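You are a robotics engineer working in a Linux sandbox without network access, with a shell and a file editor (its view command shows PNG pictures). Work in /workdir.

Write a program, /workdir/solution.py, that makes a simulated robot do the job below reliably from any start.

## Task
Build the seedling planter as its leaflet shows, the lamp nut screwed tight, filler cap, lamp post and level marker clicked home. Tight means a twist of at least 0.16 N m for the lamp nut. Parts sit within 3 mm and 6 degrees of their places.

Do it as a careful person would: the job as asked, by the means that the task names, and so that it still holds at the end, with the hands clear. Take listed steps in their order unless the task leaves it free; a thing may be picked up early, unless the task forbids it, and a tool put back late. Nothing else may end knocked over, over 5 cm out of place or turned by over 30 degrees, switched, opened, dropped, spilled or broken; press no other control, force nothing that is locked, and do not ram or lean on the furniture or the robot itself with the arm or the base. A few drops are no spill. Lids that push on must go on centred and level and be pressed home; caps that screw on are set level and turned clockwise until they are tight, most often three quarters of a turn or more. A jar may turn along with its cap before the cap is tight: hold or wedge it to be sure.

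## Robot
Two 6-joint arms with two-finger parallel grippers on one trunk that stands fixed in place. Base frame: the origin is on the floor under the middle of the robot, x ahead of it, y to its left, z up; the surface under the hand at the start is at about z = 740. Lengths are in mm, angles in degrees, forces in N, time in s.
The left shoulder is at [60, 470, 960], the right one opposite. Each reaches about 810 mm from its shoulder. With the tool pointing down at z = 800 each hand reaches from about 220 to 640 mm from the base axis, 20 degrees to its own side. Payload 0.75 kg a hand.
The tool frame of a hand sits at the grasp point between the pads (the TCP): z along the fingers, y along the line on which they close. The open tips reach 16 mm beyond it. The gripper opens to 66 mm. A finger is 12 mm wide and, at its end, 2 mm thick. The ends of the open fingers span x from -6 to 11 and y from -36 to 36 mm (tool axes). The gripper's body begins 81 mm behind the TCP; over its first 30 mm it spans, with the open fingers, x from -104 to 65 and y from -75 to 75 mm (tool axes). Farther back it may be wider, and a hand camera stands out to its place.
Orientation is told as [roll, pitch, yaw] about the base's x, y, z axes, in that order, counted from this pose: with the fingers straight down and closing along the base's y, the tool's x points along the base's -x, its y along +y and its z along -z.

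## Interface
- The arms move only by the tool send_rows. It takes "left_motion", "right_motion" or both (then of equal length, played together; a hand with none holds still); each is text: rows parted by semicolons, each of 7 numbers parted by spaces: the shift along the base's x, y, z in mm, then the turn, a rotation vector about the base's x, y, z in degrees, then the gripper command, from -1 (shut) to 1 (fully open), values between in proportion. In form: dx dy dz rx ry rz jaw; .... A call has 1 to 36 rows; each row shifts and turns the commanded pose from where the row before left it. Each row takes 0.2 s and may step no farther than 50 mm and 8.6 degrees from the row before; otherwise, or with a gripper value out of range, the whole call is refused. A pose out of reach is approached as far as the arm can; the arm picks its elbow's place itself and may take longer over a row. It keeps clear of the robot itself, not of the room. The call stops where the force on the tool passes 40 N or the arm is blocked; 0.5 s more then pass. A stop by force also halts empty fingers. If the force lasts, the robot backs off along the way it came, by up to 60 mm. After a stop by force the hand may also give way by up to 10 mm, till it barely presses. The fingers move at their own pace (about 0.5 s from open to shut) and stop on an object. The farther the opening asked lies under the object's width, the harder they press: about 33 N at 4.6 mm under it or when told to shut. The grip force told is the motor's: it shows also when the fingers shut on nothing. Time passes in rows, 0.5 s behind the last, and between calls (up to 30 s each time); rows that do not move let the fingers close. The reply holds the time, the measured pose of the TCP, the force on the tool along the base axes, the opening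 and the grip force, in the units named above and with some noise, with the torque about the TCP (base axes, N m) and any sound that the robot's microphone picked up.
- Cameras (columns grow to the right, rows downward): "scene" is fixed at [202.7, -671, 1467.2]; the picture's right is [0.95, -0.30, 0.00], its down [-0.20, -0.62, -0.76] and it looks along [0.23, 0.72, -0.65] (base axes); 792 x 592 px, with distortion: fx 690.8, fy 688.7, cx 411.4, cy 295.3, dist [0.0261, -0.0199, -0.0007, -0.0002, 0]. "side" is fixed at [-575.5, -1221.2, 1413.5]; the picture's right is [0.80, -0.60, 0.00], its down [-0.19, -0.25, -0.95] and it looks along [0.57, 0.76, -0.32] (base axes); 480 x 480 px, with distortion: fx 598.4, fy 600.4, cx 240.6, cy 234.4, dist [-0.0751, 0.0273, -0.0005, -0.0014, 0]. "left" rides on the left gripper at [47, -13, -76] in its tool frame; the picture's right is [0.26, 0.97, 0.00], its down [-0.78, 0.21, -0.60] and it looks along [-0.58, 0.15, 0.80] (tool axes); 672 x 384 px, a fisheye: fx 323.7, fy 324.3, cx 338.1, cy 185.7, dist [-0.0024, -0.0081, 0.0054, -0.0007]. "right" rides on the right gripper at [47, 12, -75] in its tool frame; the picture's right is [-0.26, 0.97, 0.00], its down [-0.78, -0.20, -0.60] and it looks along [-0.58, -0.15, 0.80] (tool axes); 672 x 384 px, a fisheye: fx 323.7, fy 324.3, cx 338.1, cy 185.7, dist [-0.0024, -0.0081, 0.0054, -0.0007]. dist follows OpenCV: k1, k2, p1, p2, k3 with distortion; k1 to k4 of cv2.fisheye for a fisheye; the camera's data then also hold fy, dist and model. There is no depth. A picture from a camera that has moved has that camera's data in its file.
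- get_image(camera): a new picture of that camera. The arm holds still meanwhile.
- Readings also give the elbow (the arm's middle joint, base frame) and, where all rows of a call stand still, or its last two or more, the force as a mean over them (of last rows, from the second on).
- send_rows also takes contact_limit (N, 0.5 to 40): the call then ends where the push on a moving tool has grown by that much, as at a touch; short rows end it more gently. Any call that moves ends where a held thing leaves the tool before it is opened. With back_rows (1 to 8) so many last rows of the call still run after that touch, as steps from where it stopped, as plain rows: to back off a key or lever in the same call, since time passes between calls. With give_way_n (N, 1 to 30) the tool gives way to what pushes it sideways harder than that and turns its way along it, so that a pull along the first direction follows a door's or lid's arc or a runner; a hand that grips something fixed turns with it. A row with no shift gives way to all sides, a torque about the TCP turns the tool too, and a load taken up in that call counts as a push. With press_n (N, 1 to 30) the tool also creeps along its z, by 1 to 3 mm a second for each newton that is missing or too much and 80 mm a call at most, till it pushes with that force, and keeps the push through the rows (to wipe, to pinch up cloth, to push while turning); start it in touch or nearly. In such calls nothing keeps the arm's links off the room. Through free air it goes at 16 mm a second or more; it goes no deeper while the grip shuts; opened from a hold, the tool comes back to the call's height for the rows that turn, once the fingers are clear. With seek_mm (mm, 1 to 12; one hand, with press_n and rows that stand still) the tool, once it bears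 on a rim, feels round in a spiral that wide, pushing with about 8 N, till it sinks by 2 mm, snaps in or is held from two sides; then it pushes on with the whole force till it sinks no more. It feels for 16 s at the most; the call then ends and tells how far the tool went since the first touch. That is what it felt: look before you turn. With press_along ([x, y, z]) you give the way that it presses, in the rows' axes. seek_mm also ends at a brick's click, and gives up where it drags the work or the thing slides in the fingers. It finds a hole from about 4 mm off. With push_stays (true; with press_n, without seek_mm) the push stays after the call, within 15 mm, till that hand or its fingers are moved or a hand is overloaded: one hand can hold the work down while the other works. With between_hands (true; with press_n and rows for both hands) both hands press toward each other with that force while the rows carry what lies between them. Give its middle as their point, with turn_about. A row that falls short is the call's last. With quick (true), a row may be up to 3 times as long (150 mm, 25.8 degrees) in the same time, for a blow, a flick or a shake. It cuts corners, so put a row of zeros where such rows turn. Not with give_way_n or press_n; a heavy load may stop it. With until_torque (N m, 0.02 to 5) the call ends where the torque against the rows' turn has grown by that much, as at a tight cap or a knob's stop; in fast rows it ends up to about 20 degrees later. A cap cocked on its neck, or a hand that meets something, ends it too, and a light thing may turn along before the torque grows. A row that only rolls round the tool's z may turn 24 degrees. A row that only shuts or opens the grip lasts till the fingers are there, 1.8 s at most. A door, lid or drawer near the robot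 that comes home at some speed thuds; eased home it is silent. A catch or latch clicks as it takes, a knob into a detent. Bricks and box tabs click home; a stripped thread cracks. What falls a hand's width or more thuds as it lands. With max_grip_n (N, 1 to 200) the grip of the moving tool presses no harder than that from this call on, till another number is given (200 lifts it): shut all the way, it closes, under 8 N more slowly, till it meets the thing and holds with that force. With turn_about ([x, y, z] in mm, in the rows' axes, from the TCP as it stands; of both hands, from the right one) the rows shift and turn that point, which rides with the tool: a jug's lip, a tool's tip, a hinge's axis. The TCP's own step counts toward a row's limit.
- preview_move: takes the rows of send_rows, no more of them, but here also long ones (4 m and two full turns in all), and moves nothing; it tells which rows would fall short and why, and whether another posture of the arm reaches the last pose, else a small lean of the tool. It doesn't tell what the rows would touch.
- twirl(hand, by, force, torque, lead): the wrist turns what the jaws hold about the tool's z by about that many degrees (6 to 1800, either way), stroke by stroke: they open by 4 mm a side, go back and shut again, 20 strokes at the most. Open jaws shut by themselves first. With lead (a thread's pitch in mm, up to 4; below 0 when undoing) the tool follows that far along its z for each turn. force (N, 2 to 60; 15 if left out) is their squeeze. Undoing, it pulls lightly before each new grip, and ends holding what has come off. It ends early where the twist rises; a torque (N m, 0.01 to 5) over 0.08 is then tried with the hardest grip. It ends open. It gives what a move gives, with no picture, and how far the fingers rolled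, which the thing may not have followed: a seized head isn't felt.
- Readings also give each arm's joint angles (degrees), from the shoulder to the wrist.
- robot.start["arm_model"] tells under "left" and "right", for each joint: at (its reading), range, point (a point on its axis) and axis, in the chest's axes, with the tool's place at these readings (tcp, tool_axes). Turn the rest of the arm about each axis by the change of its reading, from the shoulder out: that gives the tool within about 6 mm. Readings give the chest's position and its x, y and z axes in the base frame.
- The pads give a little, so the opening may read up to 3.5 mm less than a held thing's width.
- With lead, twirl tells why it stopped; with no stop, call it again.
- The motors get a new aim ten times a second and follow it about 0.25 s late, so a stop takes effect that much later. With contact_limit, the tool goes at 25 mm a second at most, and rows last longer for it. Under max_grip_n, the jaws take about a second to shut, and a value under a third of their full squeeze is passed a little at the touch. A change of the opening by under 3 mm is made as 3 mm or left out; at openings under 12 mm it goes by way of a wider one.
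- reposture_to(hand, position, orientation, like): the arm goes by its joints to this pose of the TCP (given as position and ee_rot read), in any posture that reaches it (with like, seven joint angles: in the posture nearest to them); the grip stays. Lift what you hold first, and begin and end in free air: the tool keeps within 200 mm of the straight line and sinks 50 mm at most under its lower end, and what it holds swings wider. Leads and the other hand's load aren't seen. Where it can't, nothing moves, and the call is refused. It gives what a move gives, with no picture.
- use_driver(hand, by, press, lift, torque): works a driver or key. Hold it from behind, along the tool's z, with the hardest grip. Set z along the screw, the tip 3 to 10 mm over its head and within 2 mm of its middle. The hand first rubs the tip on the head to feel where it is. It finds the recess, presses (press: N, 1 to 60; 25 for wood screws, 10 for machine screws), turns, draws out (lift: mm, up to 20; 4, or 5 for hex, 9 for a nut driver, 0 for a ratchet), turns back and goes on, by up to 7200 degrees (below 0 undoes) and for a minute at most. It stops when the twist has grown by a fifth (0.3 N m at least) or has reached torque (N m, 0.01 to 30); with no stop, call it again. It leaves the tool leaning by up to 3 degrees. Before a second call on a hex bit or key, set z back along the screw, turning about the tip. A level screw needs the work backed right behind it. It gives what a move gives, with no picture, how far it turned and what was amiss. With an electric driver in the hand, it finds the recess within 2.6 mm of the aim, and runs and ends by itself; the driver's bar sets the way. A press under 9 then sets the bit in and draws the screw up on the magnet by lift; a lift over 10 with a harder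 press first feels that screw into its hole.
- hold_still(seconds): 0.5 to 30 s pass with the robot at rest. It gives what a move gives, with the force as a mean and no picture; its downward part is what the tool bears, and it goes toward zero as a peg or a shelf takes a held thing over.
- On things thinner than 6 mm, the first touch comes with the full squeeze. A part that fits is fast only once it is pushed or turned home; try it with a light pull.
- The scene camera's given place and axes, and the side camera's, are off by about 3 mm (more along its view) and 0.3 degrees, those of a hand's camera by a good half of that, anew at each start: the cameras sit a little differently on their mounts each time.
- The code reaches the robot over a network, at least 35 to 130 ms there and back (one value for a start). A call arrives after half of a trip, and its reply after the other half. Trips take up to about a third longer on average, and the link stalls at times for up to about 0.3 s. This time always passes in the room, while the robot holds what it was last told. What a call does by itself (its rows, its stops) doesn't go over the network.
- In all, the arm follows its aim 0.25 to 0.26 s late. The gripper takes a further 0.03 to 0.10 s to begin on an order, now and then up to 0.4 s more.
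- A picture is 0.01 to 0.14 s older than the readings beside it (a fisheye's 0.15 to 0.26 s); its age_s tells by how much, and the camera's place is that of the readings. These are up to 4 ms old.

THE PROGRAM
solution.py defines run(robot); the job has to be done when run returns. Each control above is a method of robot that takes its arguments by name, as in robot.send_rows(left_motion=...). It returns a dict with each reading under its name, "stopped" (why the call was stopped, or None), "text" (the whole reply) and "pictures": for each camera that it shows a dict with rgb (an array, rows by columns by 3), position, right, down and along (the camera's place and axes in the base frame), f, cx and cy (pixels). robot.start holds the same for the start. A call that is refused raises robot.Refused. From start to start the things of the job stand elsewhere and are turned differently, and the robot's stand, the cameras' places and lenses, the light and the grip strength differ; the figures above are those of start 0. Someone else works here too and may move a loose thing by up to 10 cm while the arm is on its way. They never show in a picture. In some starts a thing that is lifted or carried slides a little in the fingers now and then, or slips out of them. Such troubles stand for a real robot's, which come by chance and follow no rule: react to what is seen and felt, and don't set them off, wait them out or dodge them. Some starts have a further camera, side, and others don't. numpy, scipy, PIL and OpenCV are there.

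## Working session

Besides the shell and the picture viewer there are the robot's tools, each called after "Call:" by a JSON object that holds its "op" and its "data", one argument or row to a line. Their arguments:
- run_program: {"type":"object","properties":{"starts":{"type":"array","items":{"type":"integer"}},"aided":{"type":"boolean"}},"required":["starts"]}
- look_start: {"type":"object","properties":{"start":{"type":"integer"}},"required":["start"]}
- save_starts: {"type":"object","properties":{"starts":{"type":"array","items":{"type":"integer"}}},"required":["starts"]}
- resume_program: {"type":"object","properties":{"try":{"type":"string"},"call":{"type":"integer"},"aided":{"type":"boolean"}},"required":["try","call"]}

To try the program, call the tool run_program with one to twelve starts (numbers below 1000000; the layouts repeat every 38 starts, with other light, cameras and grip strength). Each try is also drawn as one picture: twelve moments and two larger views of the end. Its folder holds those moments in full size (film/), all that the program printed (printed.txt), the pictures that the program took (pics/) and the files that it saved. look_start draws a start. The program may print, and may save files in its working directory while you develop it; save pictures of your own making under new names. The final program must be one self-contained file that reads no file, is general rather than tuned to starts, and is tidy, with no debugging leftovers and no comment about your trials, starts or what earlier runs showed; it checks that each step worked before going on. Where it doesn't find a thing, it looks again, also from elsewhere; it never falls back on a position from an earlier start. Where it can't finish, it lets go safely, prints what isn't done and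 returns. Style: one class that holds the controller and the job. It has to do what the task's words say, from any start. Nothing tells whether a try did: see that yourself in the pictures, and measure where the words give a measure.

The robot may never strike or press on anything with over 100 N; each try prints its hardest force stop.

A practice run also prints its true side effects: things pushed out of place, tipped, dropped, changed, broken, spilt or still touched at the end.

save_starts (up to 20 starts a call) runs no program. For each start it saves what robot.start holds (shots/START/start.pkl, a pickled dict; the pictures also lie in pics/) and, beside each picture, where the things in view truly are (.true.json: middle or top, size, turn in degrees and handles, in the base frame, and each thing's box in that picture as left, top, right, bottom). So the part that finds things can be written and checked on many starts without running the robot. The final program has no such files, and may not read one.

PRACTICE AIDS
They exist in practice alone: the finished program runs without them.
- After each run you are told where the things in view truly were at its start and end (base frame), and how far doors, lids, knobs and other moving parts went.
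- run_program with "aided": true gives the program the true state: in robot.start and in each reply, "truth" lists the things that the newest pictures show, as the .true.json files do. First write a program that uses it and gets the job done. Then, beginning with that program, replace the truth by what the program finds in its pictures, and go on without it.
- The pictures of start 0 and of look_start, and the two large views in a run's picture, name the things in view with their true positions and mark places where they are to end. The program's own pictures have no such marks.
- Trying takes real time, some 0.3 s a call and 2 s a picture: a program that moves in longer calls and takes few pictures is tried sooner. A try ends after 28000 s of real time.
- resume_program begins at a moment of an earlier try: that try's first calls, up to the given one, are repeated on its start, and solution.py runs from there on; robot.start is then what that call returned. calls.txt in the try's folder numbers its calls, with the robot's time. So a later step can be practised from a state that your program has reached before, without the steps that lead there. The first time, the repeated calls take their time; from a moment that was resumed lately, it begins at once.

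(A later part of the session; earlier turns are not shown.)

```bash
cd /workdir && cat src/3_models.py src/4_class.py
```

```text
# ---------------------------------------------------------------- the kit

WORK_AREA = np.array([(235, -490), (860, 650)])
HOLES = [(x, -22) for x in (-105, -35, 35, 105)]
STEM, NECK, FENCE, SOCKET = (105, 30), (-105, 30), (-45, 28.2), (0, 78.2)


def on_side(foot, top):
    """The pose of a thing that lies on two points (radius, height) of its profile."""
    slope = math.atan2(top[0] - foot[0], top[1] - foot[1])
    return frame((-top[1] / 2, 0, foot[0] * math.cos(slope) - foot[1] * math.sin(slope)), turn((0, math.pi / 2 - slope, 0)))


def kind(parts, grips, fold=24, count=1, drop=0, sure=1.0, fallen=(), squeeze=200, holder=(), bulk=()):
    """A kind of part: it looks the same fold times in a turn, and a fit that scores sure is taken to be it.

    Its grips, the best first, are (pinch point, the tool's possible yaws, width); they press with no more than squeeze.
    It is let go drop above its seat. One that has a holder stands only in that, and is otherwise laid down.
    """
    return Bag(model=shape(*parts, bulk=bulk), standing=shape(*holder, *parts, bulk=bulk), grips=grips, fold=fold, count=count,
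               drop=drop, sure=sure, fallen=fallen, squeeze=squeeze, parked=fallen[0] if holder else STANDING)


ANY, ALONG, ACROSS = range(0, 360, 15), (0, 180), (90, 270)
STANDING = np.eye(4)
HOLDER = block('wood', (21.7, 21.7), (0, 30))
KINDS = {
    'trough': kind([lathe('green', [(10.1, 0, 4.5), (10.7, 62, 2.4)], core=(134.1, 49.1)),
                    block('green', (17.7, 19.5), (0, 62), (0, 76.5)),
                    lathe(None, [(5.7, 6), (5.7, 62, 2.4)], core=(134.1, 49.1)), block(None, (8.3, 8.3), (20, 62), SOCKET),
                    block('black', (19.15, 15.1), (6, 12.5), FENCE), block(None, (17.95, 13.9), (6, 12.5), FENCE),
                    rod('black', 17.6, (6, 16), STEM), rod(None, 16.5, (6, 16), STEM)],
                   [((142.3, -10, 48), ACROSS, 6), ((-112, -57.3, 48), ALONG, 6), ((0, -57.3, 48), ALONG, 6)], fold=1, sure=1.1),
    'deck': kind([block('white', (145, 59.2), (7, 10.5)), block('white', (26, 6), (8, 33.5), (0, 19.8), 1.5),
                  rod('white', 13.3, (9, 22.7), NECK), rod(None, 10.2, (7, 22.7), NECK), rod(None, 5.2, (7, 10.5), STEM),
                  *[rod(None, 17.4, (7, 10.5), at) for at in HOLES]], [((0, 19.8, 20), ALONG, 12)], fold=1, sure=1.1),
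    'head': kind([block('white', (11, 40), (0, 18.3), (0, -50)), block('white', (13.9, 13.9), (0, 22.3)),
                  block(None, (8.3, 8.3), (0, 22.3)), block('white', (124.8, 23), (0, 18.3), (0, -100), 3.8)],
                 [((0, 0, 11), [270], 28), ((0, 0, 11), [90], 28)], fold=1, sure=1.1),
    'post': kind([block('steel', (7.95, 7.95), (5, 175)), block('black', (11.6, 11.6), (149.7, 155)),
                  rod('steel', 2.9, (174, 190), bevel=0.5)], [((0, 0, 166), ALONG + ACROSS, 16)], fold=4, sure=0.85,
                 fallen=[on_side((7.95, 5), (11.6, 149.7))], holder=[HOLDER]),
    'pump': kind([block('black', (17, 13), (0, 24.6), bevel=1.5), rod('blue', 6.9, (24.6, 50), bevel=1)],
                 [((0, 0, 18), ACROSS, 34), ((0, 0, 18), ALONG, 26), ((0, 0, 37), ANY, 14)], fold=2,
                 fallen=[on_side((17, 0), (17, 25)), on_side((13, 0), (13, 25)) @ upright(0, 0, 0, 90)]),
    'pot': kind([lathe('black', [(14, 0), (17.2, 32)]), rod('black', 20.1, (32, 41), bevel=0.3),
                 lathe(None, [(12, 3), (14.7, 41)])], [((0, 0, 37), ANY, 40)], count=4, drop=4,
                fallen=[on_side((14, 0), (20.1, 32))]),
    'plug': kind([lathe('brown', [(11.5, 0), (14.6, 50)])], [((0, 0, 43), ANY, 29)], count=4, drop=5,
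                 fallen=[on_side((11.5, 0), (14.6, 50))], bulk=[rod('green', 9, (50, 61))]),
    'dome': kind([lathe('clear', [(23, 0), (21.6, 41, 8.5)])], [((0, 0, 24), ANY, 45), ((0, 0, 30), ANY, 45)], count=4,
                 sure=0.6, squeeze=10, fallen=[on_side((23, 0), (21.9, 33))]),
    'float': kind([rod('white', 15, (0, 18.5), bevel=1), lathe('white', [(4.05, 18.5), (4.05, 83), (2.7, 85)])],
                  [((0, 0, 34), ANY, 8), ((0, 0, 60), ANY, 8)],
                  fallen=[on_side((15, 0), (15, 18)), on_side((15, 18), (4, 83))]),
    'cap': kind([rod('blue', 16.4, (0, 15.7), bevel=1)], [((0, 0, 9.5), ANY, 33)]),
    'nut': kind([lathe('black', [(14.7, 0, 2), (14.7, 16.5, 0.5)])], [((0, 0, 9.5), ANY, 29)], sure=0.85),
    'marker': kind([lathe('red', [(8, 0), (8, 11), (5, 15)])], [((0, 0, 8), ANY, 16)], fallen=[on_side((8, 0), (8, 11))]),
}
ELBOW_ROOM = shape(rod('black', 90, (0, 50)))
LEAFLET = kind([block('white', (150, 212), (-4, 1), (150, 0))], [], fold=1, sure=0.8)
LEAFLET_SLOPE = frame(R=turn((0, -60 * DEGREE, 0)))
# Kept clear of: the robot's stand, the wall, and the part of the table to the right of the kit.
SURROUNDINGS = [obstacle(shape(block('black', half, (0, height))), upright(*at)) for at, half, height in (
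    ((23, 0), (160, 700), 95), ((550, 760), (500, 100), 600), ((600, -680), (400, 200), 45))]
WORKPLACES = [upright(x, y, yaw=180) for x, y in ((392, 20), (392, 8), (384, 32), (376, 44), (370, 56))]
PINCH = np.array([4, 0, 11.0])
TILTS = (0, 10, -10, 20, -20, 30, -30, 38, -38, 45, -45, 52, -52)


def fitting(parent, seat, entry, reach=0, lean=0, slack=2, force=0, shake=0, play=5, tilts=TILTS, pinch=PINCH):
    """How a part goes in: its seat on its parent, how high above it they first meet, and the push that clicks it home.

    It enters leaning by so many degrees, with slack between its leading side and the wall there. That side is reach
    from its axis, below 0 where it goes over a peg. It is shaken down with that force, and may then still lean by play.
    The tool holds it at its point pinch, by one of the tilts.
    """
    return Bag(parent=parent, seat=frame(seat), entry=entry, reach=reach, lean=lean * DEGREE, slack=slack * bool(lean),
               force=force, shake=shake, play=play * DEGREE, tilts=tilts, pinch=pinch)


# The leaflet's steps, in its order.
FITTINGS = {
    'pump': [fitting('trough', (*FENCE, 6), 6.5, 21, 7)],
    'float': [fitting('trough', (*STEM, 6), 10, 15, 7)],
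    'deck': [fitting('trough', (0, 0, 56), 28, shake=2, play=1.4)],
    'marker': [fitting('deck', (*STEM, 26.5), 8.5, force=22)],
    'cap': [fitting('deck', (*NECK, 11), 11.7, -16, 7, force=22)],
    'pot': [fitting('deck', (*at, -21.5), 32) for at in HOLES[::-1]],
    'plug': [fitting('deck', (*at, -19.5), 39) for at in HOLES[::-1]],
    'dome': [fitting('deck', (*at, 10.5), 9, -23, 6) for at in HOLES[::-1]],
    'post': [fitting('trough', (*SOCKET, 26.5), 30.5, 11, 8, 4, force=22, tilts=(0, -38, -45, -52))],
    'head': [fitting('post', (0, 0, 155), 20, -11, 8, 3)],
    'nut': [fitting('post', (0, 0, 182.6), 7.4, tilts=(0,), pinch=np.array([1, 0, 11.0]))],
}
BENEATH = {'plug': 'pot', 'dome': 'plug'}
SETTING_DOWN = fitting(None, (0, 0, 0), 24, tilts=TILTS + (48, -48, 58, -58))
STROKE, TIGHT = 148 * DEGREE, 0.3
EASY = 6


def towed(start, point, marks):
    """The poses that the trough slides through as a point of it is drawn from mark to mark."""
    route = [start]
    for mark in marks:
        at = apply(route[-1], point)[:2]
        arm, step = at - route[-1][:2, 3], mark - at
        T = upright(0, 0, yaw=yaw_of(route[-1]) + (arm[0] * step[1] - arm[1] * step[0]) / (125 ** 2 + arm @ arm) / DEGREE)
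        route.append(frame(np.r_[mark - apply(T, point)[:2], 0]) @ T)
    return route


# ---------------------------------------------------------------- an arm

UPPER_ARM, FOREARM, WRIST = np.array([59.6, 0, 300]), 300.0, 199.8
FLANGE = np.array([[0, 0, 1], [0, 1, 0], [-1, 0, 0.0]])
LIMITS = np.array([(-160, -98, -64, -168, 10, -170), (160, 68.5, 82, 168, 120, 170)]) * DEGREE
COMPLIANCE = np.array([0.27, 0.43, 0.3, 2.0, 0.9, 1.0]) * DEGREE / 1000
FRICTION = np.array([0.13, 1.1, 0.5, 0.2, 0.22, 0.18]) * DEGREE
LOCAL_LAG = np.array([0.04, 0.12, 0.12, 0.08, 0.1, 0.06]) * DEGREE


def forward(shoulder, q):
    """The tool's pose at the joint angles q, and a point on each joint's axis with its direction."""
    upper = turn((0, 0, q[0])) @ turn((0, q[1], 0))
    fore = upper @ turn((0, q[2], 0)) @ turn((q[3], 0, 0))
    hand = fore @ turn((0, q[4], 0)) @ turn((q[5], 0, 0))
    elbow = shoulder + upper @ UPPER_ARM
    wrist = elbow + FOREARM * fore[:, 0]
    return (frame(wrist + WRIST * hand[:, 0], hand @ FLANGE), np.array([shoulder, shoulder, elbow, wrist, wrist, wrist]),
            np.array([UP, upper[:, 1], upper[:, 1], fore[:, 0], fore[:, 1], hand[:, 0]]))


def backward(shoulder, tool):
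    """The joint angles of a tool's pose, elbow up; a stretched arm if it is out of reach."""
    x, y, z = tool[:3, 3] - WRIST * tool[:3, 2] - shoulder
    span, upper = math.hypot(x, y, z), math.hypot(*UPPER_ARM)
    bend = math.acos(max(-1, min(1, (span ** 2 - upper ** 2 - FOREARM ** 2) / (2 * upper * FOREARM))))
    rise = math.atan2(z, math.hypot(x, y)) + math.atan2(FOREARM * math.sin(bend), upper + FOREARM * math.cos(bend))
    crank, swing = math.atan2(UPPER_ARM[2], UPPER_ARM[0]), math.atan2(y, x)
    M = turn((0, rise - bend, 0)) @ turn((0, 0, -swing)) @ tool[:3, :3] @ FLANGE.T
    return np.array([swing, crank - rise, bend - crank, math.atan2(M[1, 0], -M[2, 0]),
                     math.acos(max(-1, min(1, M[0, 0]))), math.atan2(M[0, 1], M[0, 2])])


def torques(points, axes, at, force):
    """The joints' torques (N mm) from a force at a point of the tool."""
    return (axes * np.cross(at - points, force)).sum(1)


def weight_on_joints(shoulder, q):
    """About what the arm's own weight puts on each joint, in N m."""
    tool, points, axes = forward(shoulder, q)
    masses = [(tool[:3, 3] - 110 * tool[:3, 2], 6), (points[3], 3), (points[2], 2)]
    return sum(torques(points, axes, at, -0.008 * UP) * (np.arange(6) < joints) for at, joints in masses)


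def lattice(x, y, z, radius):
    """Balls of a radius at all combinations of these coordinates."""
    return np.array([(*p, radius) for p in itertools.product(x, y, z)], float)


def hand_balls(opening):
    """Balls (x, y, z, radius) in the tool's frame that stand for the hand with its cameras."""
    finger = [lattice(np.linspace(*x, 3), y, [z], radius) for x, y, z, radius in (
        ((-1, 9), (0, 2.4), 16, 0), ((-4, 10.5), (0.8, 5.7), 8, 0.5), ((-7, 12), (1.6, 9), 0, 1),
        ((-11, 15), (2.6, 13), -10, 1), ((-15, 18), (3.5, 17), -20, 1.5), ((-21, 22), (6, 15, 23.5), -35, 2),
        ((-26, 30), (8, 17, 25), -50, 3), ((-20, 20), (30, 40), -59, 4))]
    finger = np.vstack(finger) + [0, opening / 2, 0, 0]
    return np.vstack([finger, finger * [1, -1, 1, 1], lattice((-18, 0, 18), np.linspace(-71, 71, 11), [-89], 8),
                      lattice((28, 45, 62), (-18, 0, 18), (-75, -90), 10),
                      lattice((-35, -55, -75, -96), (-15, 15), (-108, -134), 12),
                      lattice([0], [0], (-125, -150, -175, -200), 42)])


def grasp(point, yaw, tilt, pinch=PINCH):
    """The tool's pose in a thing's frame when it pinches that point."""
    return frame(point) @ pointing(yaw, tilt) @ frame(-pinch)


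def points_of(model, pose, radius=0):
    """Some points of a model's edges and flanks at a pose, as balls."""
    P = np.vstack([model.P, model.flanks[:, [0, 1, 3]]])
    P = apply(pose, P[::len(P) // 200 + 1])
    return np.c_[P, np.full(len(P), radius)]


def lifted(T, rise):
    return frame((0, 0, rise)) @ T


def backed(tool, way):
    return tool @ frame((0, 0, -way))


def awkwardness(tool):
    """A cost for a tilted tool, and for a camera that looks at the fingertips from low down."""
    sight = tool[:3, :3] @ unit(PINCH - MOUNT[:3, 3] * [1, 0, 1])
    return ((180 - lean_of(tool)) / 35) ** 2 + (max(math.acos(-sight[2]) / DEGREE - 42, 0) / 20) ** 2


def straight(start, goal):
    way = difference(start, goal)
    return [start @ nudge(way * share) for share in np.linspace(0, 1, int(norm(way[:3]) / 12) + 2)]


def paced(shoulder, path, fastest=42):
    """The rows along a path of joint angles: slow at both ends, and within a row's limits between."""
    tools = [forward(shoulder, q)[0] for q in path]
    steps = np.array([difference(a, b) for a, b in zip(tools, tools[1:])])
    way = np.r_[0, np.cumsum(np.maximum(norm(steps[:, :3]), 310 * norm(steps[:, 3:])) + 1e-6)]
    marks = [0]
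    while marks[-1] < way[-1]:
        marks.append(marks[-1] + min(fastest, 10 + 0.8 * marks[-1], 2.5 + 0.5 * (way[-1] - marks[-1])))
    return np.array([np.interp(marks[1:], way, joint) for joint in path.T]).T


HOVER, STAGE, PICK_SPARE, PLACE_SPARE = 50, 17, 18, 9
# What the arm's error model leaves over, and the least error of a fit.
LOCAL_ERROR = np.array([0.6, 0.6, 0.6, 0.12 * DEGREE, 0.12 * DEGREE, 0.12 * DEGREE])
FIT_ERROR = np.array([0.15, 0.15, 0.2, 0.15 * DEGREE, 0.15 * DEGREE, 0.1 * DEGREE])
SURVEY = [[(450, 90), (570, 70), (540, 280), (690, 430), (430, 450)], [(450, -40), (570, -30), (540, -210), (690, -320), (420, -330)]]
SEARCH_SPOTS = np.array([(x, y) for y in (60, 260, 480, -140, -340) for x in (340, 520, 700)])
PARKING_SPOTS = np.array([(x, y) for x in range(262, 600, 20) for y in range(-420, 560, 20)])


class Trouble(Exception):
    """A step did not work."""


class Builder:
    """The controller and the job."""

    def __init__(self, robot):
        self.robot = robot
        self.x, self.P = np.zeros(0), np.zeros((0, 0))
        self.hands = [self.new_hand(name) for name in MOUNTS]
        self.things = [self.new_thing(name, kind) for name, kind in KINDS.items() for _ in range(kind.count)]
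        self.fixtures = list(SURROUNDINGS)
        self.floor, self.snaps, self.workplace, self.jostled = 960, 0, None, False
        self.read(robot.start)
        for hand in self.hands:
            self.reckon_aim(hand)
            hand.looked = hand.q

    def new_hand(self, name):
        """An arm's state. Its errors are: joint offsets, their sag under weight, the base's shift, and a local rest."""
        start = self.robot.start
        points = np.add(start['arm_model'][name]['point'], start['chest position'])
        errors = np.r_[np.array([0.5, 1, 1, 1.5, 3, 2.5]) * DEGREE, np.array([0, 0.06, 0.06, 0.3, 0.3, 0]) * DEGREE,
                       7, 5, 4, LOCAL_ERROR]
        return Bag(name=name, shoulder=np.r_[points[0, :2], points[1, 2]], slot=self.new_states(errors),
                   mount=MOUNTS[name], tables=[], opening=66.0, held=None, holds=[], out=True, stopped=None, side=np.zeros(6),
                   lag=np.r_[-300 * COMPLIANCE, FRICTION, np.zeros(13)],
                   lag_doubt=np.diag(np.r_[120 * COMPLIANCE, 0.3 * FRICTION, LOCAL_LAG, np.zeros(7)] ** 2))

    def new_thing(self, name, kind):
        """A thing's state. It is at base in its parent's frame; on the table it has no parent, and one of its rests."""
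        return Bag(name=name, kind=kind, model=kind.model, slot=self.new_states(np.zeros(6)), parent=None, base=None,
                   rest=STANDING, known=False, lost=False, seen=False, done=False, number=None)

    def all(self, name):
        return [thing for thing in self.things if thing.name == name]
< truncated lines 264-326 >
...' % v for v in (*step / n, hand.opening / 33 - 1))] * n
            hand.aim = goal
        for i in range(0, len(rows), 36):
            reply = self.robot.send_rows(**{hand.name + '_motion': ';'.join(rows[i:i + 36])}, **options)
            self.read(reply)
            hand.stopped = reply['stopped']
            whole = not reply['stopped'] and 'out of reach' not in reply['text']
            if not whole:
                self.reckon_aim(hand)
            self.check_hold(hand)
            if not whole:
                return False
        return True

    def check_hold(self, hand):
        if hand.held and hand.gap < 2:
            thing, hand.held = hand.held, None
            self.note_load(hand, 0)
            self.lose(thing)
            raise Trouble('the %s slipped out' % thing.name)

    def drive(self, hand, path, free=True):
        """Moves along a path of joint angles, a row each, with each joint's aim ahead of it by its lag."""
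        start, at, aims = hand.q, hand.q, []
        for q in path:
            moves = abs(q - at) > 0.025 * DEGREE
            side = np.where(moves, np.sign(q - at), hand.side)
            if not aims and (side != hand.side).any():
                aims.append(self.aim_for(hand, at, side))
            hand.side, at = side, np.where(moves, q, at)
            aims.append(self.aim_for(hand, at, side))
        whole = self.send(hand, aims + aims[-1:])
        if free and (hand.stopped or norm(difference(*(forward(hand.shoulder, q)[0] for q in (hand.q, at)))[:3]) > 35):
            raise Trouble('the %s hand was held up' % hand.name)
        if whole and free and (at != start).any():
            self.learn_lag(hand, at != start, norm(at - start))
        return whole

    def glide(self, hand, goal, step=12.0, free=True):
        """Moves the tool straight to a true pose, step mm a row, and slower at the end."""
        start = self.pose(hand)
        way = difference(start, goal)
        n = int(max(norm(way[:3]), 150 * norm(way[3:])) / step) + 1
        shares = np.r_[np.arange(1, n) / n, 1 - 0.3 / n, 1] if n > 1 else [1]
        return self.drive(hand, [self.joints(hand, start @ nudge(way * share)) for share in shares], free)

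    def settle(self, hand, goal, point, tolerance):
        """Brings the tool to a true pose until its point is within tolerance, sideways, of where it should be."""
        for _ in range(4):
            here = self.pose(hand)
            miss = apply(goal, point) - apply(here, point)
            if norm(miss * [1, 1, 0.3]) < tolerance and norm(difference(here, goal)[3:]) < (0.3 + tolerance) * DEGREE:
                break
            self.glide(hand, goal)

    def roll(self, hand, angle, **options):
        """Rolls the tool to that angle of its last joint; the other joints are aimed at the middle of their friction."""
        if hand.side[:5].any():
            hand.side = np.zeros(6)
            self.send(hand, [self.aim_for(hand, hand.q, hand.side)])
        aim = backward(hand.shoulder, hand.aim)
        aims = np.linspace(aim, np.r_[aim[:5], angle], int(abs(angle - aim[5]) / (20 * DEGREE)) + 2)
        self.send(hand, [*aims[1:], aims[-1]], 24, **options)

    def grip(self, hand, opening, squeeze=200):
        hand.opening = opening
        self.send(hand, [backward(hand.shoulder, hand.aim)] * 3, max_grip_n=squeeze)

    # ------------------------------------------------------------ where things are

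    def new_states(self, spreads):
        n = len(self.x)
        self.x, self.P = np.r_[self.x, 0 * spreads], block_diag(self.P, np.diag(spreads ** 2))
        return slice(n, len(self.x))

    def locate(self, node):
        """The true pose of a hand or thing, and how the filter's states nudge it in the base frame."""
        if node is None:
            return np.eye(4), np.zeros((6, len(self.x)))
        x = self.x[node.slot]
        if hasattr(node, 'shoulder'):
            sag = weight_on_joints(node.shoulder, node.q)
            T, points, axes = forward(node.shoulder + x[12:15], node.q + x[:6] + sag * x[6:12])
            T, twists = T @ nudge(x[15:]), np.c_[np.cross(points, axes), axes].T
            J = np.zeros((6, len(self.x)))
            J[:, node.slot] = np.c_[twists, twists * sag, np.eye(6, 3), adjoint(T)]
        else:
            T, J = self.locate(node.parent)
            T = T @ node.base @ nudge(x)
            J[:, node.slot] += adjoint(T)
        return T, J

    def pose(self, node):
        return self.locate(node)[0]

    def joints(self, hand, tool):
        """The readings at which the tool truly has this pose."""
        x = self.x[hand.slot]
        q = backward(hand.shoulder + x[12:15], tool @ inverse(nudge(x[15:]))) - x[:6]
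        return q - weight_on_joints(hand.shoulder, q) * x[6:12]

    def put(self, thing, parent, base, spreads, rest=STANDING):
        """Notes that a thing is at base in its parent's frame, to within spreads (mm, degrees)."""
        thing.parent, thing.base, thing.rest, thing.known = parent, base, rest, True
        thing.model = thing.kind.standing if parent is None and rest is STANDING and not thing.lost else thing.kind.model
        self.x[thing.slot] = self.P[thing.slot] = self.P[:, thing.slot] = 0
        self.loosen(thing, spreads)

    def ground(self, thing, pose):
        """How high above the table a lost thing would rest at a place: there it may be in the trough or on the deck."""
        trough, deck = self.the('trough'), self.the('deck')
        if not thing.lost or thing.model.size > 100 or (abs(difference(self.pose(trough), pose)[:2]) > (145, 60)).any():
            return 0
        return 66.5 if deck.done else 6

    def put_on_table(self, thing, pose, rest, shift, yaw):
        """Notes that a thing rests below pose, to within a shift and a yaw. Above the table it may lean on something."""
        place = pose @ inverse(rest)
        level, turns = self.ground(thing, place), thing.kind.fold < 24 or lean_of(rest) > 1
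        self.put(thing, None, upright(*place[:2, 3], TABLE + level, yaw_of(place)) @ rest,
                 [shift, shift, *((4, 8, 8) if level else (0.3, 0.1, 0.1)), yaw * turns], rest)

    def lose(self, thing):
        """Notes that a thing has gone from where it was put, and may have fallen over."""
        thing.lost = True
        self.put_on_table(thing, self.pose(thing), STANDING, 20, 0)
        thing.known = False

    def loosen(self, thing, spreads):
        """Adds doubt to a thing's pose: in its upright axes, but for a held thing in the tool's, about the pinch."""
        about = inverse(thing.base) @ frame(PINCH) if hasattr(thing.parent, 'shoulder') else inverse(thing.rest)
        A = adjoint(about) * np.array(spreads) * [1, 1, 1, DEGREE, DEGREE, DEGREE]
        self.P[thing.slot, thing.slot] += A @ A.T

    def relative(self, hand, thing):
        """A thing's pose in a hand camera's frame, and how the filter's states nudge it."""
        (tool, by_hand), (T, by_thing) = self.locate(hand), self.locate(thing)
        return inverse(tool @ hand.mount) @ T, adjoint(inverse(T)) @ (by_thing - by_hand)

    def absorb(self, hand, thing, found):
        """Updates the filter with a fit."""
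        centred = adjoint(frame(thing.model.middle))
        floor = centred @ np.diag(FIT_ERROR ** 2) @ centred.T
        prior = self.x
        for _ in range(3):
            pose, J = self.relative(hand, thing)
            gain = self.P @ J.T @ np.linalg.inv(np.eye(6) + found.weights @ (J @ self.P @ J.T + floor))
            self.x = prior + gain @ (found.pull + found.weights @ (difference(pose, found.pose) + J @ (self.x - prior)))
        self.P = self.P - gain @ found.weights @ J @ self.P
        self.P = (self.P + self.P.T) / 2

    # ------------------------------------------------------------ looking

    def photograph(self, hand):
        data = self.robot.get_image(camera=hand.name)['pictures'][hand.name]
        pic = picture(data, hand.mount, hand.gap)
        usual = np.median(hand.tables, 0) if hand.tables else np.array([4.8, -0.32, 0.03])
        table = table_colour(pic, usual, 0.05 if hand.tables else 0.22)
        if table is not None:
            hand.tables.append(table)
            usual = np.r_[table[0], np.median(hand.tables, 0)[1:]]
        develop(pic, usual)
        return pic

    def match(self, pic, hand, thing):
        """Fits a thing's model to a picture, from where the filter expects it."""
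        pose, J = self.relative(hand, thing)
        middle = apply(pose, thing.model.middle)
        if norm(middle) > 520 + thing.model.size or middle[2] < -thing.model.size:
            return None
        others = []
        for other in self.things:
            if other.known and other is not thing:
                place = self.relative(hand, other)[0]
                there = apply(place, other.model.middle)
                if norm(unit(there) - unit(middle)) < other.model.size / norm(there) + thing.model.size / norm(middle):
                    others.append((other.model, place))
        return fit(pic, thing.model, pose, J @ self.P @ J.T, others)

    def refit(self, pic, hand, thing, spreads, swings=(0,)):
        """Fits a thing where it should be, or else wherever within spreads it is plainly seen to have slid or swung to."""
        base, best = thing.base, (self.match(pic, hand, thing), thing.base, self.P.copy())
        self.loosen(thing, spreads)
        for swing in swings:
            score, hits = (best[0].score, best[0].support * best[0].count) if best[0] else (0, 0)
            if score > thing.kind.sure + 0.15 * (swing == 0):
                break
            thing.base = frame(PINCH, turn((0, swing * DEGREE, 0))) @ frame(-PINCH) @ base
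            found = self.match(pic, hand, thing)
            if (found and found.score > max(0.9 * thing.kind.sure, score + 0.15) and found.contrast > 0.3 * thing.kind.sure
                    and found.support * found.count > max(15, 1.15 * hits)):
                best = found, thing.base, self.P
        found, thing.base, self.P = best
        if found and found.score > 0.15 + 0.3 * thing.kind.sure:
            self.absorb(hand, thing, found)
            thing.seen = True

    def follow_held(self, pic, hand, thing):
        """A held thing is where it was in an earlier picture that shows it at the same pixels; else it is fitted anew."""
        now = grain(pic)
        for before, base in hand.holds:
            if unmoved(before, now):
                self.put(thing, hand, base, [0.3, 0.2, 0.4, 0.3, 0.5, 0.3])
                thing.seen = True
                return
        self.loosen(thing, [1, 0.2, 1.5, 0.4, 1.5, 0.4])
        self.refit(pic, hand, thing, [4, 0.5, 5, 1, 8, 1], (0, 20, -20, 40, -40))
        if thing.seen:
            shown = silhouette(pic, thing.model, self.relative(hand, thing)[0]) & pic.free
            hand.holds.append((now * shown[..., None], thing.base @ nudge(self.x[thing.slot])))

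    def follow_lying(self, pic, hand, thing, wanted):
        """Fits a thing on the table; one that ought to show well and doesn't is no longer known."""
        self.loosen(thing, [0.3, 0.3, 0.02, 0.01, 0.01, 0.1])
        found = self.match(pic, hand, thing)
        if found is None:
            return
        plain_view = found.share > 0.8 and not wanted
        if found.score > (thing.kind.sure - 0.15 if plain_view else 0.25 + 0.35 * thing.kind.sure):
            self.absorb(hand, thing, found)
            thing.seen = True
        elif found.score < 0.5 * thing.kind.sure and found.share > 0.5 and norm(found.pose[:3, 3]) < 380:
            thing.known = False

    def look(self, hand, *wanted):
        """Takes a picture, follows the wanted things and those on the table, and seeks the missing ones.

        Returns whether all wanted things were seen.
        """
        pic = self.photograph(hand)
        local = slice(hand.slot.stop - 6, hand.slot.stop)
        kept = math.exp(-norm(hand.q - hand.looked) / 0.5 - 0.02)
        hand.looked = hand.q
        self.x[local] *= kept
        self.P[local] *= kept
        self.P[:, local] *= kept
        self.P[local, local] += np.diag(LOCAL_ERROR ** 2) * (1 - kept ** 2)
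        for thing in self.things:
            thing.seen = False
        for thing in wanted:
            if thing is hand.held:
                self.follow_held(pic, hand, thing)
            elif thing.parent:
                self.refit(pic, hand, thing, [3, 3, 5, 6, 6, 3 * (thing.kind.fold < 24)])
            elif thing.known:
                self.follow_lying(pic, hand, thing, True)
        for thing in self.things:
            if thing.known and not thing.parent and all(thing is not other for other in wanted):
                self.follow_lying(pic, hand, thing, False)
        for thing in self.things:
            if not thing.known:
                self.discover(pic, hand, thing)
        return all(thing.seen for thing in wanted)

    def discover(self, pic, hand, thing):
        """Seeks a thing among the pixels that no known thing explains; one that was lost, in and on the trough too."""
        places = []
        for level in {0, self.ground(thing, self.pose(self.the('trough'))) if thing.lost else 0}:
            unknown = pic.free.copy()
            for other in self.things:
                if other.known and not (level and other.name in ('trough', 'deck')):
                    unknown &= ~silhouette(pic, other.model, self.relative(hand, other)[0])
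            for rest in [STANDING, *thing.kind.fallen * thing.lost]:
                fold = 1 if lean_of(rest) > 1 else thing.kind.fold
                model = thing.kind.standing if rest is STANDING else thing.kind.model
                yaws = [0] if fold == 24 else np.arange(0, 360 / fold, 22.5 if model.size < 60 else 6 if thing.lost else 12)
                rests = [upright(0, 0, TABLE + level, yaw) @ rest for yaw in yaws]
                places += [(guess, rest) for guess in guesses(pic, self.pose(hand) @ hand.mount, model, rests, unknown)
                           if self.ground(thing, guess @ inverse(rest)) == level]
        self.try_places(pic, hand, thing, places)

    def try_places(self, pic, hand, thing, places, share=0.6):
        """Fits a thing from each of these (pose, rest) on the table, and takes the best fit that is sure and shows that share of it."""
        last, best = (thing.base, thing.rest, thing.model), None
        for pose, rest in places:
            self.put_on_table(thing, pose, rest, 8, 8)
            found = self.match(pic, hand, thing)
            if found and found.score > (best[0].score if best else thing.kind.sure) and found.share > share and found.count > 20:
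                best = found, pose, rest
        thing.known, (thing.base, thing.rest, thing.model) = False, last
        if best:
            self.put_on_table(thing, *best[1:], 20, 15)
            self.absorb(hand, thing, best[0])
            thing.seen = True
```

```bash
cd /workdir && sed -n 36,102p src/4_class.py; sed -n 1,28p src/2_eye.py
```

```text
    def all(self, name):
        return [thing for thing in self.things if thing.name == name]

    def the(self, name):
        return self.all(name)[0]

    # ------------------------------------------------------------ driving

    def read(self, reply):
        self.snaps += 'snap' in (reply.get('heard') or '')
        for hand in self.hands:
            R = Rotation.from_euler('xyz', reply[hand.name + '_ee_rot'], degrees=True).as_matrix() * [-1, 1, -1]
            hand.q = backward(hand.shoulder, frame(reply[hand.name + '_position'], R))
            hand.gap = reply[hand.name + '_finger_gap']
            hand.twist = -R[:, 2] @ reply[hand.name + '_ft_torque']

    def lag_terms(self, hand, q, side):
        """What the joints trail their aims by, term by term: the arm's weight, friction, a local rest, and the load."""
        tool, points, axes = forward(hand.shoulder, q)
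        load = COMPLIANCE * torques(points, axes, tool[:3, 3], UP)
        return np.c_[np.diag(weight_on_joints(hand.shoulder, q)), np.diag(side), np.eye(6), load, np.zeros((6, 6))]

    def aim_for(self, hand, q, side):
        return q + self.lag_terms(hand, q, side) @ hand.lag

    def reckon_aim(self, hand):
        """Takes the commanded pose from the readings, as is needed whenever the robot itself has set it."""
        hand.aim = forward(hand.shoulder, self.aim_for(hand, hand.q, np.zeros(6)))[0]
        hand.lag_doubt[19:] = hand.lag_doubt[:, 19:] = 0
        hand.lag_doubt[19:, 19:] = np.diag(np.repeat([7, 0.8 * DEGREE], 3) ** 2)

    def note_load(self, hand, weight):
        hand.lag[18] = weight
        hand.lag_doubt[18] = hand.lag_doubt[:, 18] = 0
        hand.lag_doubt[18, 18] = (weight / 2) ** 2

    def learn_lag(self, hand, moved, way):
        """Refines the lag's terms, and the commanded pose, by where the moved joints have come to rest."""
        kept = np.ones(25)
        kept[12:18] = math.exp(-way / 0.3 - 0.02)
        hand.lag *= kept
        hand.lag_doubt *= np.outer(kept, kept)
        hand.lag_doubt[6:18, 6:18] += np.diag(np.r_[0.06 * FRICTION, LOCAL_LAG] ** 2) * (1 - kept[12] ** 2)
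        tool, points, axes = forward(hand.shoulder, hand.q)
        by_pose = np.linalg.inv(np.c_[np.cross(axes, tool[:3, 3] - points), axes @ tool[:3, :3]].T)[moved]
        H = np.c_[self.lag_terms(hand, hand.q, hand.side)[moved, :19], -by_pose]
        noise = by_pose @ np.diag(np.repeat([0.2, 0.15 * DEGREE], 3) ** 2) @ by_pose.T + np.eye(len(H)) * (0.02 * DEGREE) ** 2
        surprise = (backward(hand.shoulder, hand.aim) - self.aim_for(hand, hand.q, hand.side))[moved]
        spread = H @ hand.lag_doubt @ H.T + noise
        # A joint that rests far from where it should has stuck or met something, and counts for little.
        spread += np.diag(np.maximum(surprise ** 2 - 6 * spread.diagonal(), 0))
        gain = hand.lag_doubt @ H.T @ np.linalg.inv(spread)
        hand.lag += gain @ surprise
        hand.lag_doubt -= gain @ H @ hand.lag_doubt
        hand.aim = frame(hand.lag[19:22]) @ hand.aim @ frame(R=turn(hand.lag[22:]))
        hand.lag[19:] = 0

    def send(self, hand, aims, row_turn=8.5, **options):
        """Sends the commanded pose through these joint angles. Returns whether all rows ran."""
        rows = []
        for aim in aims:
            goal = forward(hand.shoulder, aim)[0]
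            step = np.r_[goal[:3, 3] - hand.aim[:3, 3], hand.aim[:3, :3] @ difference(hand.aim, goal)[3:] / DEGREE]
            n = int(max(norm(step[:3]) / 49, norm(step[3:]) / row_turn)) + 1
            rows += [' '.join('%.4f' % v for v in (*step / n, hand.opening / 33 - 1))] * n
            hand.aim = goal
        for i in range(0, len(rows), 36):
# ---------------------------------------------------------------- pictures

MOUNT = frame((47.23, -12.4, -75.65), Rotation.from_matrix(
    [[0.256, -0.7758, -0.5767], [0.9667, 0.2054, 0.1527], [0, -0.5966, 0.8025]]).as_matrix())
MOUNTS = {'left': MOUNT, 'right': np.diag([1, -1, 1, 1.0]) @ MOUNT @ np.diag([-1, 1, 1, 1.0])}
# A finger in the tool's frame, y counted outward from its pad: two convex hulls, and three sharp edges.
FINGER_HULLS = [np.array([(-1.2, 0, 16), (9, 0, 16.3), (-1.2, 2.4, 16), (8.5, 2.4, 16), (-28, 7.5, -60), (22, 6, -47),
                          (21.5, 26, -45), (-28, 26, -60), (22, 6, -66), (22, 26, -66)]),
                np.array([(x, y, z) for y in (4.5, 25.5)
                          for x, z in ((22, -43), (29, -46), (32, -51), (31, -57), (24, -61), (22, -72), (0, -66))])]
FINGER_EDGES = [((-2.39, 0.32, 12.6), (-20.83, 5.38, -39), 30), ((9.28, 3.83, 12.5), (16.47, 18.31, -22.5), 24),
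                ((7.8, 0.13, 16.23), (1.2, 0, 15.97), 8)]


def project(pic, P):
    """Pixels of points given in the fisheye camera's frame."""
    k = pic.dist
    r = np.hypot(P[..., 0], P[..., 1]) + 1e-9
    t = np.minimum(np.arctan2(r, P[..., 2]), 1.6)
    t2 = t * t
    bent = t * (1 + t2 * (k[0] + t2 * (k[1] + t2 * (k[2] + t2 * k[3]))))
    return P[..., :2] * (bent / r)[..., None] * pic.focal + pic.centre


def rays(pic, uv):
    """Unit rays of pixels, in the camera's frame."""
    m = (uv - pic.centre) / pic.focal
    for _ in range(3):
```

```bash
cd /workdir && cat src/5_plan.py
```

```text
    # ------------------------------------------------------------ planning

    def obstacles(self, *but):
        """All that stands about, but for these things."""
        return self.fixtures + [obstacle(t.model, self.pose(t)) for t in self.things
                                if t.base is not None and all(t is not b for b in but)]

    def clearance(self, balls, obstacles):
        """The least distance from these balls (base frame) to the obstacles, up to 30 mm."""
        P, radius, least = balls[:, :3], balls[:, 3], 30.0
        for model, to_model, middle in obstacles:
            near = norm(P - middle) - radius < model.size + least
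            if near.any():
                least = min(least, (distance(model.solids, apply(to_model, P[near])) - radius[near]).min())
        return least

    def room(self, hand, tool, balls, obstacles):
        """How clear of the table and the obstacles the forearm and these balls (tool's frame) are."""
        points = forward(hand.shoulder, backward(hand.shoulder, tool))[1]
        balls = np.vstack([np.c_[apply(tool, balls[:, :3]), balls[:, 3]],
                           np.c_[np.linspace(points[2], points[3], 7), np.full(7, 45)]])
        return min(self.clearance(balls, obstacles), (balls[:, 2] - balls[:, 3]).min() - TABLE)

    def strain(self, hand, *tools):
        """A cost for how near to its limits the arm is at these poses of the tool."""
        worst = 0
        for tool in tools:
            q = backward(hand.shoulder + self.x[hand.slot][12:15], tool) - self.x[hand.slot][:6]
            if (q < LIMITS[0]).any() or (q > LIMITS[1]).any():
                return np.inf
            q = q / DEGREE
            worst = max(worst, (max(-42 - q[2], 0) / 18) ** 2 + (max(32 - q[4], 0) / 15) ** 2 + (q[3] / 70) ** 2
                        + (max(abs(q[5]) - 150, 0) / 25) ** 2 + (max(q[1] - 58, 0) / 10) ** 2)
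        return worst

    def grip_room(self, hand, tool, width, picking, obstacles):
        """How clear the hand is where it picks up or lets go a thing of that width, and on its way from there."""
        opening = min(width + (PICK_SPARE if picking else PLACE_SPARE), 66)
        balls = hand_balls(opening)
        balls[:, 3] -= 6 * (balls[:, 2] > 0)
        least = self.room(hand, tool, balls, obstacles)
        if least >= 1:
            wide = hand_balls(66 if picking else opening)
            least = min(least, self.room(hand, backed(tool, HOVER / 2), balls, obstacles),
                        *(self.room(hand, lifted(backed(tool, HOVER), rise), wide, obstacles) for rise in (0, 45, 90)))
        return least

    def plan(self, thing, start, goal, how, ignored=None):
        """The best way to carry a thing from start to goal: its cost, the hand, the grasp and the thing's spin at the goal."""
        obstacles, turns, options = self.obstacles(thing, ignored), np.arange(0, 360, 360 // thing.kind.fold), []
        for hand, (rank, (point, yaws, width)), tilt in itertools.product(self.hands, enumerate(thing.kind.grips), how.tilts):
            picks, places = {}, {}
            for yaw in yaws:
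                tool = start @ grasp(point, yaw, tilt, how.pinch)
                picks[yaw] = self.strain(hand, tool, backed(tool, HOVER), lifted(tool, 40)) + awkwardness(tool) / 3
            for yaw in np.unique(np.add.outer(yaws, turns) % 360):
                tool = goal @ grasp(point, yaw, tilt, how.pinch)
                places[yaw] = self.strain(hand, tool, lifted(tool, how.entry + STAGE)) + awkwardness(tool)
            for yaw, spin in itertools.product(yaws, turns):
                cost = picks[yaw] + places[(yaw + spin) % 360] + rank
                if cost < np.inf:
                    options.append((cost + abs(wrap(yaw_of(goal) + spin - yaw_of(start))) / 600,
                                    hand, point, width, tilt, yaw, spin))
        best, rooms = Bag(cost=np.inf), {}
        for cost, hand, point, width, tilt, yaw, spin in sorted(options, key=lambda option: option[0]):
            if cost > best.cost:
                break
            for picking, pose, angle in ((True, start, yaw), (False, lifted(goal, thing.kind.drop), (yaw + spin) % 360)):
                key = picking, hand.name, point, width, tilt, angle
                if key not in rooms:
                    rooms[key] = self.grip_room(hand, pose @ grasp(point, angle, tilt, how.pinch), width, picking, obstacles)
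                cost += np.inf if rooms[key] < 1 else (max(8 - rooms[key], 0) / 4) ** 2
            if cost < best.cost:
                best = Bag(cost=cost, hand=hand, grasp=grasp(point, yaw, tilt, how.pinch), spin=upright(0, 0, 0, spin),
                           width=width)
        return best

    def free_seats(self, thing, kept_clear=()):
        """Poses on the table, well apart from each other and from all else, for a thing to be set down at; the near first."""
        start, obstacles, given = self.pose(thing), self.obstacles(thing) + list(kept_clear), []
        turns = range(0, 360, 45) if thing.model.size > 60 else [0]
        for spot in sorted(PARKING_SPOTS, key=lambda spot: norm(spot - start[:2, 3]) + spot[0]):
            if all(norm(spot - other) > 45 for other in given):
                for seat in (upright(*spot, yaw=yaw_of(start) + angle) @ thing.kind.parked for angle in turns):
                    if self.clearance(points_of(thing.model, seat, 10), obstacles) >= 30:
                        given.append(spot)
                        yield seat

    def raised(self, hand, tool, height):
        """The tool's pose lifted to at least that height, and drawn in as far as the arm's reach asks."""
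        tool = lifted(tool, max(height - tool[2, 3], 0))
        inward = unit((hand.shoulder - tool[:3, 3]) * [1, 1, 0])
        for _ in range(40 * (height > 0)):
            q = backward(hand.shoulder, tool) / DEGREE
            if q[2] > -58 and q[4] < 118:
                break
            tool = frame(6 * inward) @ tool
        return tool

    def travel(self, hand, goal):
        """Takes the tool to a true pose, no higher than is needed to pass over what stands between."""
        for other in self.hands:
            if other is not hand and other.out:
                self.rest(other)
        hand.out = True
        start, obstacles = self.pose(hand), self.obstacles(hand.held)
        balls = hand_balls(max(hand.opening, hand.gap))
        if hand.held:
            balls = np.vstack([balls, points_of(hand.held.model, inverse(start) @ self.pose(hand.held))])
        ends = [(tool[:3, 3], self.room(hand, tool, balls, obstacles)) for tool in (start, goal)]

        def lack(q):
            """By how much the hand has too little room; right above the ends it needs hardly more than it has there."""
            tool = forward(hand.shoulder, q)[0]
            need = min(22, *(room - 1 + norm((tool[:3, 3] - end) * [0.5, 0.5, 0.1]) for end, room in ends))
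            return max(need - self.room(hand, tool, balls, obstacles), 0)

        best = Bag(cost=np.inf, lack=np.inf)
        for height in [0, *np.arange(min(start[2, 3], goal[2, 3]) + 25, 1130, 25)]:
            over = [self.raised(hand, tool, height) for tool in (start, goal)]
            up, down = ([backward(hand.shoulder, tool) for tool in straight(*leg)] for leg in ((start, over[0]), (over[1], goal)))
            across = np.linspace(up[-1], down[0], int(abs(down[0] - up[-1]) @ [35, 35, 25, 10, 12, 8]) + 2)
            path, cost = np.vstack([up, across, down]), (over[0][2, 3] + over[1][2, 3]) / 100
            if cost > best.cost:
                break
            beyond = abs(path - path.clip(*LIMITS))
            if (beyond < beyond[[0, -1]].max(0) + 2 * DEGREE).all():
                lacks = [max(map(lack, leg)) for leg in (up, across, down)]
                if cost + sum(lacks) < best.cost:
                    best = Bag(cost=cost + sum(lacks), lack=max(lacks), path=path)
        if best.lack > 15:
            raise Trouble('no free way for the %s hand' % hand.name)
        errors = np.linspace(hand.q - best.path[0], self.joints(hand, goal) - best.path[-1], len(best.path))
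        self.drive(hand, paced(hand.shoulder, best.path + errors))

    def rest(self, hand):
        """Takes a hand out of the other's way."""
        others_out = [other.out for other in self.hands]
        for other in self.hands:
            other.out = False
        self.travel(hand, frame(hand.shoulder * [1, 0.9, 0] + [230, 0, 990]) @ pointing(0, 0))
        for other, out in zip(self.hands, others_out):
            other.out = out and other is not hand

    def view(self, hand, point, distance=300, avoid=()):
        """Takes a hand to where its camera sees a point well, from another side than the directions in avoid."""
        obstacles, balls, here, options = self.obstacles(hand.held), hand_balls(66), hand.q, []
        for yaw, tilt, far in itertools.product(range(-180, 180, 20), (-15, 0, 15, 30), (1, 1.2, 1.45)):
            tool = pointing(yaw, tilt)
            sight = tool[:3, :3] @ unit(np.array([-0.42 if hand.held is None else -0.25, 0, 1]))
            tool[:3, 3] = point - far * distance * sight - tool[:3, :3] @ hand.mount[:3, 3]
            cost = self.strain(hand, tool)
            if cost < np.inf:
                cost += 4 * (far - 1) + norm(backward(hand.shoulder, tool) - here) / 2 + (tilt / 40) ** 2
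                options.append((cost + sum(4 * math.exp(-(norm(sight - s) / 0.35) ** 2) for s in avoid), tool, sight))
        for _, tool, sight in sorted(options, key=lambda option: option[0]):
            if self.room(hand, tool, balls, obstacles) > 25 + 40 * bool(hand.held) and tool[2, 3] > self.floor:
                self.travel(hand, tool)
                return sight
        return None
```

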